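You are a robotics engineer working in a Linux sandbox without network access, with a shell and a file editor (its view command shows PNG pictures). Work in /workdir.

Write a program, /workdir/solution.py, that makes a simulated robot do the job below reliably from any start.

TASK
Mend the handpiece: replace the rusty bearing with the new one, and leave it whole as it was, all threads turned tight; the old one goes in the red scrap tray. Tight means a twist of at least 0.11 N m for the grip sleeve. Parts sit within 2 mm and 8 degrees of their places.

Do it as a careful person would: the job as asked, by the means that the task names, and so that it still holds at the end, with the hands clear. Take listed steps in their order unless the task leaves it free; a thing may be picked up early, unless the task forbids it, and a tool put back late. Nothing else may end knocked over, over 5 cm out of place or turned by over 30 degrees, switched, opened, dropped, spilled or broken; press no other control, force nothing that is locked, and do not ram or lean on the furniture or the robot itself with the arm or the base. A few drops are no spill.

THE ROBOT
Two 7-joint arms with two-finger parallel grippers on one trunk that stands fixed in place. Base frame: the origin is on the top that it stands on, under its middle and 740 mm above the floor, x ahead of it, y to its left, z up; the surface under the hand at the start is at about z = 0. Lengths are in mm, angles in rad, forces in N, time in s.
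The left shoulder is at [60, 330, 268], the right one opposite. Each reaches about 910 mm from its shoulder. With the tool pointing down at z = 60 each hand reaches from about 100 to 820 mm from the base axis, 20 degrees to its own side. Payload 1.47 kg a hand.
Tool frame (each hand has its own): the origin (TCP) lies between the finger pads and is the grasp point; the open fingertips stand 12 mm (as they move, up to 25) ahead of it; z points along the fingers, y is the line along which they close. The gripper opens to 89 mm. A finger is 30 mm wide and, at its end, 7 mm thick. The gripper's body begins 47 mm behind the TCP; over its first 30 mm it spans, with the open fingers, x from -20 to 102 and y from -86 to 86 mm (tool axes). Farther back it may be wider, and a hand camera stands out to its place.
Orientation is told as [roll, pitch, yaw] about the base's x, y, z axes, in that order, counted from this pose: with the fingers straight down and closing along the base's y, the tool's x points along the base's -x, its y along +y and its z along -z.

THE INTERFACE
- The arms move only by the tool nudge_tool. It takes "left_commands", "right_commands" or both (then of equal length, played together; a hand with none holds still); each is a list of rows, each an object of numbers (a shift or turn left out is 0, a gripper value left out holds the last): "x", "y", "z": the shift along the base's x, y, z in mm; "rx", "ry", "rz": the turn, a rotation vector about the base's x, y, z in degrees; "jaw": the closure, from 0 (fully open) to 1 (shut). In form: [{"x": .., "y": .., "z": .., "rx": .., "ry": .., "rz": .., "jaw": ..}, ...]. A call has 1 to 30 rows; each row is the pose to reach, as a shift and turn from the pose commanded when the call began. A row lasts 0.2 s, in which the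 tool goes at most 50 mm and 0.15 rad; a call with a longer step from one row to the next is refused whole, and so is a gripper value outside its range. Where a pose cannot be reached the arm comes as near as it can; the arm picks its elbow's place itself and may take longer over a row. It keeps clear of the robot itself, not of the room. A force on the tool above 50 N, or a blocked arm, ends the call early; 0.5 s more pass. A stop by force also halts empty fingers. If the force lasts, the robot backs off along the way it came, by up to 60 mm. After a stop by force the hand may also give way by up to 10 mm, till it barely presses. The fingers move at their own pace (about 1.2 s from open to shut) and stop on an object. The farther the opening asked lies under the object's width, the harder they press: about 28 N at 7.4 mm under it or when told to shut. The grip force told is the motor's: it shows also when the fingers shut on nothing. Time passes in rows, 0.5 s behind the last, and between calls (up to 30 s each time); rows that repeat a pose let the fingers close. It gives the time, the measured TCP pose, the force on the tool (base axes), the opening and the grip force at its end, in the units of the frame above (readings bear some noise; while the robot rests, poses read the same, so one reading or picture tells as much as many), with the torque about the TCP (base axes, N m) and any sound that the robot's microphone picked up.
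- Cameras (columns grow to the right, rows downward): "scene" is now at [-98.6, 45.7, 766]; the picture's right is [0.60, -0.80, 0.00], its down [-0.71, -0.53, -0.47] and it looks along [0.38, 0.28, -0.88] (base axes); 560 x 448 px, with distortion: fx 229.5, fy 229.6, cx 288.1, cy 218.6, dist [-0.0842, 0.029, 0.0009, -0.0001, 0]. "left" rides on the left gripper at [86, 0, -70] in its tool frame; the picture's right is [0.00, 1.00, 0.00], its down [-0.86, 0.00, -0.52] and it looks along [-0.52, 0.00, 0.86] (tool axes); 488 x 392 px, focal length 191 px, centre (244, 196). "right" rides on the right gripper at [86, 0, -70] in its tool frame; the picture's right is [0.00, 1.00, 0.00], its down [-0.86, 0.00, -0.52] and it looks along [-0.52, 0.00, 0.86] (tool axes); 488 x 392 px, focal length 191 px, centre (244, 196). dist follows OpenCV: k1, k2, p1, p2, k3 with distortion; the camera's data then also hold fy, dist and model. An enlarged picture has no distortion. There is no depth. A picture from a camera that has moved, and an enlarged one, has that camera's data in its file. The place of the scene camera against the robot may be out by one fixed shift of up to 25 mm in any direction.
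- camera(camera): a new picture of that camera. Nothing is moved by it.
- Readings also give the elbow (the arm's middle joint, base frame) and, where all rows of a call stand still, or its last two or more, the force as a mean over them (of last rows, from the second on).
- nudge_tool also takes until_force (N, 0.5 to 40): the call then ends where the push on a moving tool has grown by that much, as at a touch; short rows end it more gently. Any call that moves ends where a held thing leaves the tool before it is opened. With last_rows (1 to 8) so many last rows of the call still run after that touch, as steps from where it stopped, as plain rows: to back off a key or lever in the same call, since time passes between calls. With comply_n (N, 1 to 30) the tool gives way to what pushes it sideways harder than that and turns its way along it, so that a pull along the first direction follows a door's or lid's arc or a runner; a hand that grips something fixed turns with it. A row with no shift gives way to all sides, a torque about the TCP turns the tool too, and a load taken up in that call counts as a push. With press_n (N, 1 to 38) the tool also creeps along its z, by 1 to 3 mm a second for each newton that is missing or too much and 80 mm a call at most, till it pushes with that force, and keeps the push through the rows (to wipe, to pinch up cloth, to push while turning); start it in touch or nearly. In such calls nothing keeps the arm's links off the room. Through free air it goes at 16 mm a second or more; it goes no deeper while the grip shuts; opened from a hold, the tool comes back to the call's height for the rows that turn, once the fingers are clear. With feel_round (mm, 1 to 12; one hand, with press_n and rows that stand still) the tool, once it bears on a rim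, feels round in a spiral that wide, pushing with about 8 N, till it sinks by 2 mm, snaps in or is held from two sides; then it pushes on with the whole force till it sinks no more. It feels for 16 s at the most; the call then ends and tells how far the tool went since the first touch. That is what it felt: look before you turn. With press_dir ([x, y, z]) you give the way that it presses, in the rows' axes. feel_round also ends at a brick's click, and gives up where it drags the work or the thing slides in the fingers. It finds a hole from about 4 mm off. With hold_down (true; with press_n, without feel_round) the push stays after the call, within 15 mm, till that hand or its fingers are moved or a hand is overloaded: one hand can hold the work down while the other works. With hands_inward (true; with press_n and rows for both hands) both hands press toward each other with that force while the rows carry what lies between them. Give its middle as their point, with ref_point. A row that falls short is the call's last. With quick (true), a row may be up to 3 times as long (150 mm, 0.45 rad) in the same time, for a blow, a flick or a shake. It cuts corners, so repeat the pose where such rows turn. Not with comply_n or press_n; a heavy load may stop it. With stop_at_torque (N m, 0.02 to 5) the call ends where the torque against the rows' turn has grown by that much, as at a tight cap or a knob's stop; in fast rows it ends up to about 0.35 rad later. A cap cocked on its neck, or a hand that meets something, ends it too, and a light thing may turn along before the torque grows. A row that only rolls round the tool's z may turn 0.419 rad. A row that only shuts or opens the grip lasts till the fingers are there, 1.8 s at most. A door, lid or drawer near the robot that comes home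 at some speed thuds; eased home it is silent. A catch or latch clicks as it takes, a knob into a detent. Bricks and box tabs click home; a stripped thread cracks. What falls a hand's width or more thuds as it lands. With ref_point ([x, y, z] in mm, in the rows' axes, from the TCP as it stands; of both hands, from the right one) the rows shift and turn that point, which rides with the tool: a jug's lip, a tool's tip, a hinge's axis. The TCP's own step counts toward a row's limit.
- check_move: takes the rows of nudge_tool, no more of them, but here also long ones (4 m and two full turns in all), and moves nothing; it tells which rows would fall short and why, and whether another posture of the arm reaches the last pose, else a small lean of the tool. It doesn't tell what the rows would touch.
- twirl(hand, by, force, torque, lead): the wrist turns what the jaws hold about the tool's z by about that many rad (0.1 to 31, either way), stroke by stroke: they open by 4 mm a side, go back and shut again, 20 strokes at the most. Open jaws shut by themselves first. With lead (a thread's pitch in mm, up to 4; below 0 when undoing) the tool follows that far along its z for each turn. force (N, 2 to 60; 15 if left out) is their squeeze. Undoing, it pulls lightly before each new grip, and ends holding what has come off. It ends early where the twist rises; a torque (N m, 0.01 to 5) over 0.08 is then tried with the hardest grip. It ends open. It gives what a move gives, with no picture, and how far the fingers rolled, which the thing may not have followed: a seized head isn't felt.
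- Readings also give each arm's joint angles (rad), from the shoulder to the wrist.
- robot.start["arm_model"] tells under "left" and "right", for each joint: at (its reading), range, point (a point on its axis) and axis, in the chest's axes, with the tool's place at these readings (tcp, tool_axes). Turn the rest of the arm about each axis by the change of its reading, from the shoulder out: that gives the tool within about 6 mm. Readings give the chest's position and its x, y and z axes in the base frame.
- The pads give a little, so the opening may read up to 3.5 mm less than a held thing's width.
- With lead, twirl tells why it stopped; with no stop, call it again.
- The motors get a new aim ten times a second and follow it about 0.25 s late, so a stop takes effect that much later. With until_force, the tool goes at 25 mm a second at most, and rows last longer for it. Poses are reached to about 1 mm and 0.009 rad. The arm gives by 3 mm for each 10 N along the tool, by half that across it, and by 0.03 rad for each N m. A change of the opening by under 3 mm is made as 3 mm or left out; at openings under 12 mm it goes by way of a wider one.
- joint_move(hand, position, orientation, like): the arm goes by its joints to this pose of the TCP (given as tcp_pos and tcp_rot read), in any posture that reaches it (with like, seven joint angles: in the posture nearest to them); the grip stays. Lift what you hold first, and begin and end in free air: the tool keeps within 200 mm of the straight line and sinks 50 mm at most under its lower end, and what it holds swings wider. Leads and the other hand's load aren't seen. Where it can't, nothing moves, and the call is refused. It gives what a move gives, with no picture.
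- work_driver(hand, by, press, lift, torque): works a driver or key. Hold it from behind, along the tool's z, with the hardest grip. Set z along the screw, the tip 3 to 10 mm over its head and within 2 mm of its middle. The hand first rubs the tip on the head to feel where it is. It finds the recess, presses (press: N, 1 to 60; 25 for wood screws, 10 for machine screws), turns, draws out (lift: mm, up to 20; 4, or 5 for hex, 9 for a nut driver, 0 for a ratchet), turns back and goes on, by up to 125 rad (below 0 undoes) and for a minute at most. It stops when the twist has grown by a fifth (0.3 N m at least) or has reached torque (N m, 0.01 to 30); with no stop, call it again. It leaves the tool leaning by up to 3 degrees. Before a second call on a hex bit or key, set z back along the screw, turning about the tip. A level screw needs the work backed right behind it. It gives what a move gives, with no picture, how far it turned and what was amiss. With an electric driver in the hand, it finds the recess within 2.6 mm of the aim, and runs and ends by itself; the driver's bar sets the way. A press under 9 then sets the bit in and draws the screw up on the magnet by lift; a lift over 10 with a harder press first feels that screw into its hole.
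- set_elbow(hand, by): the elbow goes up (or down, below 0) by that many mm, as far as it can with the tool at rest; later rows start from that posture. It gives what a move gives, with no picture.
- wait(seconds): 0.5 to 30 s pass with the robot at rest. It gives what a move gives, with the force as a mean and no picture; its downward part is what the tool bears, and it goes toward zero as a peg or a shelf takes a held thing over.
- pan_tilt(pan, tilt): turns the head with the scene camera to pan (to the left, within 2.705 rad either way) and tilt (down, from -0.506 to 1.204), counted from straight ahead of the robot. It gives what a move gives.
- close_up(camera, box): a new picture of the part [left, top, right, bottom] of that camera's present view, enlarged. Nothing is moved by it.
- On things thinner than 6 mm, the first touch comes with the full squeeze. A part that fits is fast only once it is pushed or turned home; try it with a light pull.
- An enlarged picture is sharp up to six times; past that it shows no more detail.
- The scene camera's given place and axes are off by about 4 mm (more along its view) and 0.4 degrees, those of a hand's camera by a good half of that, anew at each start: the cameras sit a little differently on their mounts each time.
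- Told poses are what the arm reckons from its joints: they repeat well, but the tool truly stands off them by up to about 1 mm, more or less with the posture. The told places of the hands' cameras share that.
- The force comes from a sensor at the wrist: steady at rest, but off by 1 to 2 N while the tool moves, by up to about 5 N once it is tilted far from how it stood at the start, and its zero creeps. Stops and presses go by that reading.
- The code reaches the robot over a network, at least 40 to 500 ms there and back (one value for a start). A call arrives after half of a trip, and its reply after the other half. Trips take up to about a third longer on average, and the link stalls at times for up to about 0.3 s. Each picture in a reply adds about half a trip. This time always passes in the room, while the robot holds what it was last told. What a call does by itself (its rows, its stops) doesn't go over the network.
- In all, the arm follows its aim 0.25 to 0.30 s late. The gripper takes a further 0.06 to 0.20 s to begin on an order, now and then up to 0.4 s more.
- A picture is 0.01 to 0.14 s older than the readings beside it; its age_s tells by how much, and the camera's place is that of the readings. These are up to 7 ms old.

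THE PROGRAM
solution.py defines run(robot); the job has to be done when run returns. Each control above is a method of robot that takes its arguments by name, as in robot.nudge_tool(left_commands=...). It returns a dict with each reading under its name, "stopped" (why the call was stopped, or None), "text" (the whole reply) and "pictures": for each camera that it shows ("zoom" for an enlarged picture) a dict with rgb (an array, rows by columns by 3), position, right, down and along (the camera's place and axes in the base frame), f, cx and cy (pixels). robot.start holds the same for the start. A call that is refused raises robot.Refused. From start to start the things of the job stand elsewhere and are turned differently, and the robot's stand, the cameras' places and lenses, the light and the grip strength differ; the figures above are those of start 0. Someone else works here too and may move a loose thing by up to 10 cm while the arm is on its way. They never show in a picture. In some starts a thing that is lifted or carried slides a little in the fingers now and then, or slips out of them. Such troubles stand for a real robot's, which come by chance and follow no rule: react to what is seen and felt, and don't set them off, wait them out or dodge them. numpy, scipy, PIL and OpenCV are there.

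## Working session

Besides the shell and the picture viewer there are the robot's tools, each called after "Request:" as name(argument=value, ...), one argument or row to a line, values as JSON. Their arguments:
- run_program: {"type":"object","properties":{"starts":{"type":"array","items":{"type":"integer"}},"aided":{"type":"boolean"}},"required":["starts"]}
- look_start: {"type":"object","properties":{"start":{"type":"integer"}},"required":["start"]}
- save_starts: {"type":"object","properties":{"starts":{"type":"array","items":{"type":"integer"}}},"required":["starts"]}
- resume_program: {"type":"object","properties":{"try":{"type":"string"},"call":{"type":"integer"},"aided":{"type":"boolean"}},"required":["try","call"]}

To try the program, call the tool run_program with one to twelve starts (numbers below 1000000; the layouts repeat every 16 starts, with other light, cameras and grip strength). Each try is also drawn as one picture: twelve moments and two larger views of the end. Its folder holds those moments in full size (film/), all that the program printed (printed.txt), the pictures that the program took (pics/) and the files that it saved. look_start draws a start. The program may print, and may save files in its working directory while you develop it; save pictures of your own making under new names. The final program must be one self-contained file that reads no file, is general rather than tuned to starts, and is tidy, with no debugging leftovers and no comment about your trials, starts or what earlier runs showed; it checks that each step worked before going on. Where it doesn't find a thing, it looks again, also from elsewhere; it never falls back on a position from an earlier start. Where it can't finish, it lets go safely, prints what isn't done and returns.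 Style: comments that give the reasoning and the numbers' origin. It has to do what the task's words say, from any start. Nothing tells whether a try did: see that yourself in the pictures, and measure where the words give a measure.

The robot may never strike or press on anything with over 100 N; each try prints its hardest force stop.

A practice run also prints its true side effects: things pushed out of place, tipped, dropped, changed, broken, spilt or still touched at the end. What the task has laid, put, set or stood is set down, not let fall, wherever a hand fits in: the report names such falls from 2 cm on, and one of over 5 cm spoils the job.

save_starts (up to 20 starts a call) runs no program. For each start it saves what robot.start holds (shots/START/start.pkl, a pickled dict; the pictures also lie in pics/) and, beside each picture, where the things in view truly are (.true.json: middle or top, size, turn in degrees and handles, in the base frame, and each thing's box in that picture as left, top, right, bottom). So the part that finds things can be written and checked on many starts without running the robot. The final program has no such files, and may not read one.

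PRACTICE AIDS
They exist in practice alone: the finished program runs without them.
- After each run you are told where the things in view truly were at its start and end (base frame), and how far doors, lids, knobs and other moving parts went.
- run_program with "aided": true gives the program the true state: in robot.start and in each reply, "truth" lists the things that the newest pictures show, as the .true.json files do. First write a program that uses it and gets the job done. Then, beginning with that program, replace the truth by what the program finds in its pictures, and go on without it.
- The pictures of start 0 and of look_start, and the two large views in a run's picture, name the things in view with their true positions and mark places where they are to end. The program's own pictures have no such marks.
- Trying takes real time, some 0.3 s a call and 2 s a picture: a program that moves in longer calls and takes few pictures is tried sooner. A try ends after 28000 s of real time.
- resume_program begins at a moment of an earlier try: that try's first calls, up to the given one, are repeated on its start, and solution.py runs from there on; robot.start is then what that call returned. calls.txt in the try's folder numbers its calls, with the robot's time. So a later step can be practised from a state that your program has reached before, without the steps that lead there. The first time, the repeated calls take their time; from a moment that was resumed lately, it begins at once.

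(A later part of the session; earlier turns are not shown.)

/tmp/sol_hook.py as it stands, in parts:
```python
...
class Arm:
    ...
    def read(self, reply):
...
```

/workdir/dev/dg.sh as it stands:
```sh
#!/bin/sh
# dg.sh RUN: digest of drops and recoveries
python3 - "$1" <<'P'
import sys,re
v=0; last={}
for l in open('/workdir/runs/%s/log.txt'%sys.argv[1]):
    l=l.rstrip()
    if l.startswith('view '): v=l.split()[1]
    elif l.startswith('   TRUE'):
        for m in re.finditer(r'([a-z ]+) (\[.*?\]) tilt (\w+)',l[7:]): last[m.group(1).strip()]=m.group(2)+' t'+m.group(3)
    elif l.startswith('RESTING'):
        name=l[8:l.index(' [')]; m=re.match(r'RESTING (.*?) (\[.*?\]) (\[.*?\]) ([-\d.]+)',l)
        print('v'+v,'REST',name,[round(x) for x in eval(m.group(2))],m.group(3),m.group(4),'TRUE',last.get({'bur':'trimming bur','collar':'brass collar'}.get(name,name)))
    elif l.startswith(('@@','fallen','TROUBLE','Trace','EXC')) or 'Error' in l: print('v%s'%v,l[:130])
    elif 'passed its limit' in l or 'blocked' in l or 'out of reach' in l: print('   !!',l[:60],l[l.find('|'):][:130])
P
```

Request:
resume_program(
  try="045_start49",
  call=60,
  aided=true,
)

```text
start 49: the program ran to its end; ended at 91 s after 30 calls; force stops 0; side effects: hp bur is still touched; picture: runs/046_start49/film.png
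truly, at the start (base frame, mm): new bearing middle [214.0, 292.0, 21.0], turned -110.0 degrees; trimming bur middle [265.0, 172.0, 169.0], turned -90.0 degrees; grip sleeve middle [265.0, 172.0, 118.0], turned -90.0 degrees; dust cap middle [265.0, 172.0, 156.0], turned -90.0 degrees; scrap top [187.0, 152.0, 4.0], turned -180.0 degrees; yellow lower cast middle [249.0, -57.0, 17.0], turned -90.0 degrees
truly, at the end (base frame, mm): new bearing middle [214.0, 292.0, 21.0], turned -110.0 degrees; trimming bur middle [240.0, 259.0, 56.0], turned 16.0 degrees; grip sleeve middle [265.0, 172.0, 118.0], turned -90.0 degrees; dust cap middle [265.0, 172.0, 156.0], turned -90.0 degrees; scrap top [187.0, 152.0, 4.0], turned -180.0 degrees; parts board middle [221.0, 266.0, 13.0], turned -110.0 degrees; red scrap tray middle [187.0, 152.0, 10.0], turned -180.0 degrees; yellow lower cast middle [249.0, -57.0, 17.0], turned -90.0 degrees; handpiece leaflet middle [586.0, 170.0, 133.0], turned -90.0 degrees; upper articulator frame middle [403.0, -100.0, 10.0], turned -90.0 degrees; black mounting plate middle [250.0, -152.0, 7.0], turned -90.0 degrees
very row is in reach
    -10 left hand would fall short: row 5 (row 5: the arm would meet the robot's body; short by 5.0 mm and 0.0 rad; another posture of the arm reaches the last pose)
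    -20 left hand would fall short: row 3, 4, 5 (row 3: the arm would meet the robot's body; short by 7.0 mm and 0.0 rad; another posture of the arm reaches the last pose)
    -30 left hand would fall short: row 1, 2, 3, 4, 5 (row 1: the arm would meet the robot's body; short by 5.0 mm and 0.0 rad; another posture of the arm reaches the last pose)
    -45 left hand would fall short: row 1, 2, 3, 4, 5 (row 1: the arm would meet the robot's body; short by 8.0 mm and 0.0 rad; another posture of the arm reaches the last pose)
elbow down [239.2, 258.8, 83.5] [ 0.1  -0.93  0.44  3.15  0.44  0.92  1.57] [-147.9, 328.0, 480.8] 89.7 ['left hand out of reach, approached as far as the arm can: row 1']
    -5 every row is in reach
    -10 left hand would fall short: row 5 (row 5: the arm would meet the robot's body; short by 5.0 mm and 0.0 rad; another posture of the arm reaches the last pose)
    -20 left hand would fall short: row 3, 4, 5 (row 3: the arm would meet the robot's body; short by 7.0 mm and 0.0 rad; another posture of the arm reaches the last pose)
    -30 left hand would fall short: row 1, 2, 3, 4, 5 (row 1: the arm would meet the robot's body; short by 5.0 mm and 0.0 rad; another posture of the arm reaches the last pose)
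    -45 left hand would fall short: row 1, 2, 3, 4, 5 (row 1: the arm would meet the robot's body; short by 8.0 mm and 0.0 rad; another posture of the arm reaches the last pose)
elbow up [239.1, 258.8, 83.4] [ 0.15 -0.92  0.36  3.16  0.36  0.9   1.62] [-143.0, 341.9, 486.0] 91.1 ['left hand out of reach, approached as far as the arm can: row 1']
    -5 every row is in reach
    -10 left hand would fall short: row 5 (row 5: the arm would meet the robot's body; short by 4.0 mm and 0.0 rad; another posture of the arm reaches the last pose)
    -20 left hand would fall short: row 3, 4, 5 (row 3: the arm would meet the robot's body; short by 6.0 mm and 0.0 rad; another posture of the arm reaches the last pose)
    -30 left hand would fall short: row 2, 3, 4, 5 (row 2: the arm would meet the robot's body; short by 7.0 mm and 0.0 rad; another posture of the arm reaches the last pose)
    -45 left hand would fall short: row 1, 2, 3, 4, 5 (row 1: the arm would meet the robot's body; short by 3.0 mm and 0.0 rad; another posture of the arm reaches the last pose)
```

```bash
cd /workdir && cat runs/046_start49/printed.txt | cut -c1-1500 | head -20
```

```text
now [239.1, 258.8, 83.5] [ 0.16 -0.92  0.35  3.16  0.35  0.9   1.63] [-142.9, 344.0, 486.0] 85.7 []
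{'left': {'at': [-0.98995, -0.46443, 0.37594, 1.83102, 0.16808, 1.74481, 2.52008], 'range': [[-3.05433, 3.05433], [-2.02458, 2.05949], [-3.05433, 3.05433], [-0.05236, 3.15905], [-3.05433, 3.05433], [-1.65806, 3.10669], [-3.05433, 3.05433]], 'point': [[60.0, 330.0, 0.0], [60.0, 330.0, 0.0], [-12.0, 220.3, 262.0], [28.0, 246.2, 283.9], [299.1, 424.4, 418.3], [299.1, 424.4, 418.3], [360.9, 468.6, 321.2]], 'axis': [[0.0, 0.0, -1.0], [-0.836, 0.5488, 0.0], [0.2458, 0.3745, -0.894], [-0.5975, 0.7848, 0.1645], [-0.8008, -0.5735, -0.1726], [-0.5822, 0.813, -0.0003], [0.0002, 0.0006, 1.0]], 'slides': [False, False, False, False, False, False, False], 'tcp': [360.9, 468.5, 171.4], 'tool_axes': [[-1.0, 0.0, 0.0002], [0.0, 1.0, -0.0006], [-0.0002, -0.0006, -1.0]]}, 'right': {'at': [0.85155, -0.06964, 0.08639, 1.54723, 0.00733, 1.664, -2.20156], 'range': [[-3.05433, 3.05433], [-2.02458, 2.05949], [-3.05433, 3.05433], [-0.05236, 3.15905], [-3.05433, 3.05433], [-1.65806, 3.10669], [-3.05433, 3.05433]], 'point': [[60.0, -330.0, 0.0], [60.0, -330.0, 0.0], [46.6, -345.3, 292.3], [77.5, -303.1, 296.0], [274.5, -33.6, 404.9], [274.5, -33.6, 404.9], [319.3, 27.8, 307.9]], 'axis': [[0.0, 0.0, 1.0], [-0.7523, 0.6588, 0.0], [-0.0458, -0.0523, 0.9976], [-0.8062, 0.5916, -0.006], [0.5886, 0.8031, 0.0927], [-0.8066, 0.5911, 0.0012], [-0.0012, 0.0005, -1.0]], 'slides': [False, False, False, False, False, False, False], 'tcp': [319.1, 27.9, 158.1], 'tool_axes': [[-1.0, 0.0017, 0.0012], [0.0017, 1.0, 0.00
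    -5 every row is in reach
    -10 left hand would fall short: row 5 (row 5: the arm would meet the robot's body; short by 4.0 mm and 0.0 rad; another posture of the arm reaches the last pose)
    -20 left hand would fall short: row 3, 4, 5 (row 3: the arm would meet the robot's body; short by 6.0 mm and 0.0 rad; another posture of the arm reaches the last pose)
    -30 left hand would fall short: row 2, 3, 4, 5 (row 2: the arm would meet the robot's body; short by 7.0 mm and 0.0 rad; another posture of the arm reaches the last pose)
    -45 left hand would fall short: row 1, 2, 3, 4, 5 (row 1: the arm would meet the robot's body; short by 3.0 mm and 0.0 rad; another posture of the arm reaches the last pose)
elbow up [239.1, 258.8, 83.5] [ 0.16 -0.92  0.35  3.16  0.35  0.9   1.63] [-142.9, 344.0, 486.0] 87.0 ['left hand out of reach, approached as far as the arm can: row 1']
    -5 every row is in reach
    -10 left hand would fall short: row 5 (row 5: the arm would meet the robot's body; short by 4.0 mm and 0.0 rad; another posture of the arm reaches the last pose)
    -20 left hand would fall short: row 3, 4, 5 (row 3: the arm would meet the robot's body; short by 6.0 mm and 0.0 rad; another posture of the arm reaches the last pose)
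    -30 left hand would fall short: row 2, 3, 4, 5 (row 2: the arm would meet the robot's body; short by 7.0 mm and 0.0 rad; another posture of the arm reaches the last pose)
    -45 left hand would fall short: row 1, 2, 3, 4, 5 (row 1: the arm would meet the robot's body; short by 3.0 mm and 0.0 rad; another posture of the arm reaches the last pose)
elbow down [239.2, 258.8, 83.6] [ 0.1  -0.93  0.44  3.15  0.44  0.92  1.57] [-147.9, 328.0, 480.8] 88.4 []
    -5 every row is in reach
    -10 left hand would fall short: row 5 (row 5: the arm would meet the robot's body; short by 5.0 mm and 0.0 rad; another posture of the arm reaches the last pose)
    -20 left hand would fall short: row 3, 4, 5 (row 3: the arm would meet the robot's body; short by 7.0 mm and 0.0 rad; another posture of the arm reaches the last pose)
    -30 left hand would fall short: row 1, 2, 3, 4, 5 (row 1: the arm would meet the robot's body; short by 5.0 mm and 0.0 rad; another posture of the arm reaches the last pose)
    -45 left hand would fall short: row 1, 2, 3, 4, 5 (row 1: the arm would meet the robot's body; short by 8.0 mm and 0.0 rad; another posture of the arm reaches the last pose)
elbow down [239.2, 258.8, 83.5] [ 0.1  -0.93  0.44  3.15  0.44  0.92  1.57] [-147.9, 328.0, 480.8] 89.7 ['left hand out of reach, approached as far as the arm can: row 1']
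```

```bash
cd /workdir && python3 - <<'E'
import re,glob
for f in sorted(glob.glob('runs/04[345]_*/log.txt')):
    q=[eval(m) for m in re.findall(r'q137 (\[.*?\])',open(f).read())]
    import numpy as np
    q=np.array(q)
    print(f[5:-8], len(q), 'max|q3|', np.abs(q[:,1]).max(), 'share>1', round(np.mean(np.abs(q[:,1])>1),2), 'max|q1|',np.abs(q[:,0]).max(),'max|q7|',np.abs(q[:,2]).max())
E
cat /tmp/ed.py 2>/dev/null || cat dev/ed.py
```

```text
043_start32 397 max|q3| 1.6 share>1 0.07 max|q1| 1.9 max|q7| 2.2
043_start33 406 max|q3| 1.8 share>1 0.03 max|q1| 2.1 max|q7| 2.4
043_start34 387 max|q3| 0.7 share>1 0.0 max|q1| 1.4 max|q7| 2.2
043_start35 426 max|q3| 0.7 share>1 0.0 max|q1| 1.4 max|q7| 2.4
043_start36 384 max|q3| 0.7 share>1 0.0 max|q1| 1.4 max|q7| 2.4
043_start37 381 max|q3| 0.5 share>1 0.0 max|q1| 1.4 max|q7| 2.3
043_start38 433 max|q3| 0.6 share>1 0.0 max|q1| 1.3 max|q7| 2.5
043_start39 421 max|q3| 0.9 share>1 0.0 max|q1| 1.4 max|q7| 2.4
043_start41 408 max|q3| 1.5 share>1 0.1 max|q1| 2.4 max|q7| 2.2
043_start43 379 max|q3| 0.8 share>1 0.0 max|q1| 1.4 max|q7| 2.4
043_start44 380 max|q3| 0.8 share>1 0.0 max|q1| 1.4 max|q7| 2.4
043_start45 169 max|q3| 0.5 share>1 0.0 max|q1| 1.4 max|q7| 2.2
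044_start48 472 max|q3| 2.0 share>1 0.07 max|q1| 1.9 max|q7| 2.2
044_start50 446 max|q3| 0.8 share>1 0.0 max|q1| 1.4 max|q7| 2.1
044_start52 655 max|q3| 2.0 share>1 0.26 max|q1| 1.5 max|q7| 3.0
044_start54 877 max|q3| 2.6 share>1 0.63 max|q1| 3.0 max|q7| 2.5
044_start55 429 max|q3| 0.8 share>1 0.0 max|q1| 1.3 max|q7| 2.2
044_start57 409 max|q3| 1.5 share>1 0.08 max|q1| 2.6 max|q7| 2.2
044_start59 1723 max|q3| 0.6 share>1 0.0 max|q1| 1.4 max|q7| 2.4
044_start61 583 max|q3| 2.2 share>1 0.02 max|q1| 1.4 max|q7| 2.5
045_start49 595 max|q3| 1.7 share>1 0.07 max|q1| 2.2 max|q7| 2.4
045_start51 561 max|q3| 1.9 share>1 0.04 max|q1| 2.0 max|q7| 2.5
045_start53 492 max|q3| 0.6 share>1 0.0 max|q1| 1.4 max|q7| 2.2
045_start56 514 max|q3| 2.6 share>1 0.52 max|q1| 3.1 max|q7| 3.0
045_start58 529 max|q3| 2.1 share>1 0.07 max|q1| 2.4 max|q7| 2.7
045_start60 347 max|q3| 1.4 share>1 0.03 max|q1| 1.4 max|q7| 2.3
045_start62 827 max|q3| 2.2 share>1 0.07 max|q1| 2.7 max|q7| 2.8
045_start63 1066 max|q3| 3.0 share>1 0.56 max|q1| 2.8 max|q7| 2.3
def sub(f, a, b):
    f='/workdir/src/'+f; s=open(f).read(); assert s.count(a)==1, (f, a, s.count(a)); open(f,'w').write(s.replace(a,b))
def between(f, a, b, new):
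    f='/workdir/src/'+f; s=open(f).read(); assert s.count(a)==1,(a,s.count(a)); i=s.index(a); j=s.index(b,i); open(f,'w').write(s[:i]+new+s[j:])
A,B,C,D,E,F,G='a_head.py','b_shapes.py','c_vision.py','d_plan.py','e_arm.py','f_job.py','g_steps.py'
```

```bash
cd /workdir && dev/dg.sh 045_start56; grep -n "c46[0-9] \|c47[0-9] \|c48[0-9] \|c49[0-9] \|c50[0-9] " runs/045_start56/log.txt | head -1; awk '/c455 /,/c505 /' runs/045_start56/log.txt | grep -v "^view\|^speck" | cut -c1-220 | head -90
```

```text
v0 @@ will drop ['bur', 'dust cap']
v21 @@@@ dropping dust cap [330.31, 163.04, 176.3]
v21 TROUBLE the part has left the fingers
v28 REST dust cap [333, 163, 4] [-0.0, 0.01, 1.0] 0.52 TRUE [332, 163, 5] t0
v74 @@@@ dropping bur [265.74, 200.11, 176.1]
v74 TROUBLE the part has left the fingers
v83 REST bur [234, 264, 12] [-0.42, 0.91, 0.02] 0.7400000095367432 TRUE [234, 264, 12] t88
   !!   l t1028 c480 [222.0, 282.9, 48.8] b-31 tilt [-101.0, 59.0] )
   !!   l t1040 c487 [220.2, 284.5, 54.7] b-31 tilt [-109.0, 58.0] )
v84 TROUBLE the fingers do not come down beside the bur
v100 REST bur [234, 264, 11] [-0.42, 0.9, 0.03] 0.6600000262260437 TRUE [234, 264, 12] t88
v101 TROUBLE there is no room for the hand at [226. 283.  73.]
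v117 REST bur [235, 264, 12] [-0.45, 0.89, 0.02] 0.6800000071525574 TRUE [234, 264, 12] t88
v118 TROUBLE the hand met something on its way down to [225. 283.  73.]
v134 REST bur [235, 264, 12] [-0.45, 0.89, 0.01] 0.6399999856948853 TRUE [234, 264, 12] t88
v135 fallen bur lonely False plumb False squared True ahead -0.82
v140 TROUBLE no place was found for the bur
v146 TROUBLE no place was found for the bur
772:  l t990 c461 [234.1, 262.3, 237.7] b-107 tilt [2.0, -3.0] F [-0.3, 0.4, 0.5] q137 [2.6, -2.6, -2.2] w 18.7 
```

```bash
cd /workdir && L=$(grep -n "^fallen bur" runs/045_start56/log.txt | cut -d: -f1); sed -n "$((L-22)),$((L+22))p" runs/045_start56/log.txt | cut -c1-240
```

```text
  l t1213 c601 [233.3, 262.7, 238.3] b-21 tilt [1.0, 3.0] F [-0.5, 0.4, 0.6] q137 [2.3, -2.5, -1.0] w 18.7 
  l t1216 c602 [233.5, 262.7, 237.8] b65 tilt [3.0, 1.0] F [0.1, 0.4, 0.5] q137 [2.3, -2.5, 0.5] w 18.7 
  l t1218 c603 [234.0, 262.3, 110.1] b65 tilt [3.0, 1.0] F [-0.4, 0.6, 0.6] q137 [2.5, -2.1, 0.6] w 18.7 
view 134
RESTING bur [234.7, 264.15, 11.79] [-0.45, 0.89, 0.01] 0.6399999856948853 [0.5299999713897705, 0.4699999988079071, 0.029999999329447746, 0.27000001072883606, 0.20000000298023224, 0.6399999856948853, 0.4099999964237213, 0.23000000417232513, 
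  l t1225 c605 [233.4, 262.5, 238.2] b65 tilt [3.0, -1.0] F [0.0, 0.6, 0.7] q137 [2.3, -2.5, 0.5] w 18.7 
  l t1226 c606 [233.4, 262.5, 237.7] b65 tilt [3.0, 1.0] F [0.0, 0.6, 0.6] q137 [2.3, -2.5, 0.5] w 18.7 
view 135
stance [226.59, 280.22, 35.0] -0.22 0.2 -8.33 -79.44 -2.01
  l t1230 c608 [223.6, 281.8, 237.8] b-29 tilt [-172.0, 97.0] F [0.1, 0.9, 0.9] q137 [2.6, -2.6, -0.8] w 18.7 
  l t1231 c609 [223.6, 281.6, 237.9] b-29 tilt [-170.0, 96.0] F [-0.1, 0.7, 0.8] q137 [2.6, -2.6, -0.8] w 28.9 
  l t1232 c610 [223.6, 281.6, 237.9] b-29 tilt [-170.0, 96.0] F [0.0, 0.8, 0.9] q137 [2.6, -2.6, -0.8] w 28.9 
  l t1234 c611 [223.5, 282.2, 109.9] b-29 tilt [-172.0, 97.0] F [-0.3, 1.1, 1.1] q137 [2.7, -2.3, -0.8] w 28.9 
  l t1237 c612 [223.1, 281.9, 72.5] b-29 tilt [-170.0, 96.0] F [-0.1, 0.7, 1.0] q137 [2.7, -2.1, -0.8] w 28.9 
  l t1240 c613 [223.2, 281.6, 41.2] b-29 tilt [-170.0, 96.0] F [-0.3, 1.2, 0.9] q137 [2.7, -2.0, -0.8] w 28.9 
  l t1242 c614 [223.7, 281.5, 37.4] b-29 tilt [-170.0, 96.0] F [-0.4, 0.8, 1.2] q137 [2.7, -2.0, -0.8] w 28.9 
tips -0.08 shift 8
  l t1243 c615 [223.7, 281.3, 38.4] b-29 tilt [-170.0, 96.0] F [-0.4, 0.8, 1.0] q137 [2.7, -2.0, -0.8] w 28.9 
   TRUE trimming bur [240, 264, 13] tilt 89; parts board [229, 271, 13] tilt 0
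  l t1245 c616 [224.3, 281.7, 40.5] b-29 tilt [-166.0, 96.0] F [0.1, 1.4, 8.8] q137 [2.7, -2.0, -0.8] w 5.1 
   TRUE trimming bur [239, 264, 36] tilt 90; parts board [228, 272, 36] tilt 0
  l t1247 c617 [222.9, 282.0, 63.9] b-29 tilt [-171.0, 96.0] F [-0.4, 1.0, 0.3] q137 [2.7, -2.1, -0.8] w 5.1 
fallen bur lonely False plumb False squared True ahead -0.82
spot cost 115.01 [348.0, 252.0]
stance [348.0, 252.0, 54.0] 0.15 0.2 -1.38 30.0 30
   TRUE trimming bur [239, 264, 211] tilt 90; parts board [228, 272, 211] tilt 0
  l t1249 c618 [223.0, 281.7, 238.4] b-29 tilt [-170.0, 98.0] F [-0.1, 0.9, 0.2] q137 [2.6, -2.6, -0.8] w 5.1 
   TRUE trimming bur [375, 242, 215] tilt 98; parts board [362, 244, 213] tilt 11
  l t1251 c619 [348.9, 252.2, 238.4] b-6 tilt [-4.0, -1.0] F [-0.5, 0.9, 0.3] q137 [2.3, -2.3, -0.5] w 5.1 
  l t1252 c620 [348.7, 252.2, 238.2] b-7 tilt [-4.0, -1.0] F [-0.4, 0.6, 0.4] q137 [2.3, -2.3, -0.5] w 5.1 
view 136
spot cost 115.1 [380.0, 160.0]
stance [380.0, 160.0, 54.0] -0.46 0.2 -1.45 30.0 30
   TRUE trimming bur [390, 132, 215] tilt 98; parts board [382, 144, 213] tilt 11
  l t1255 c622 [379.4, 159.9, 238.0] b-54 tilt [-0.0, -3.0] F [-0.2, 0.7, 0.3] q137 [2.5, -2.2, -1.0] w 5.1 
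   TRUE trimming bur [390, 133, 214] tilt 98
  l t1256 c623 [379.5, 160.1, 237.9] b-54 tilt [-1.0, -2.0] F [-0.2, 0.8, 0.1] q137 [2.5, -2.2, -1.0] w 5.1 
view 137
spot cost 148.5 [406.0, 220.0]
stance [406.0, 220.0, 54.0] -1.23 0.2 -0.59 30.0 30
   TRUE trimming bur [400, 191, 214] tilt 98; parts board [400, 205, 212] tilt 11
  l t1258 c625 [406.1, 219.6, 237.3] b-88 tilt [2.0, -5.0] F [-0.3, 0.5, 0.6] q137 [2.5, -2.3, -1.6] w 5.1 
  l t1259 c626 [406.0, 219.5, 237.3] b-88 tilt [2.0, -3.0] F [-0.3, 0.5, 0.6] q137 [2.5, -2.3, -1.6] w 5.1 
view 138
spot cost 155.26 [328.0, 314.0]
```

```bash
cd /workdir && python3 - <<'E'
import re,glob
import numpy as np
# vertical force at rest with the sleeve in hand and without
for f in sorted(glob.glob('runs/043_*/log.txt'))[:6]:
    rows=re.findall(r'  [lr] t\d+ c\d+ (\[.*?\]) b.*?F (\[.*?\]) q137 .*? w ([\d.]+)',open(f).read())
    z=np.array([[eval(a)[2],eval(b)[2],float(w)] for a,b,w in rows])
    hi=z[z[:,0]>215]
    s=hi[(hi[:,2]>22)&(hi[:,2]<24.5)]; e=hi[(hi[:,2]>25)]
    print(f, len(s), np.median(s[:,1]).round(2), np.median(e[:,1]).round(2), e[:,1].std().round(2))
E
```

```text
runs/043_start32/log.txt 0 nan 0.3 0.24
runs/043_start33/log.txt 0 nan 0.0 0.28
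runs/043_start34/log.txt 0 nan -0.3 0.21
runs/043_start35/log.txt 0 nan -0.3 0.39
runs/043_start36/log.txt 0 nan 0.0 0.25
runs/043_start37/log.txt 0 nan -0.05 0.27
numpy/_core/fromnumeric.py:3860: RuntimeWarning: Mean of empty slice.
  return _methods._mean(a, axis=axis, dtype=dtype,
numpy/_core/_methods.py:144: RuntimeWarning: invalid value encountered in scalar divide
  ret = ret.dtype.type(ret / rcount)
```

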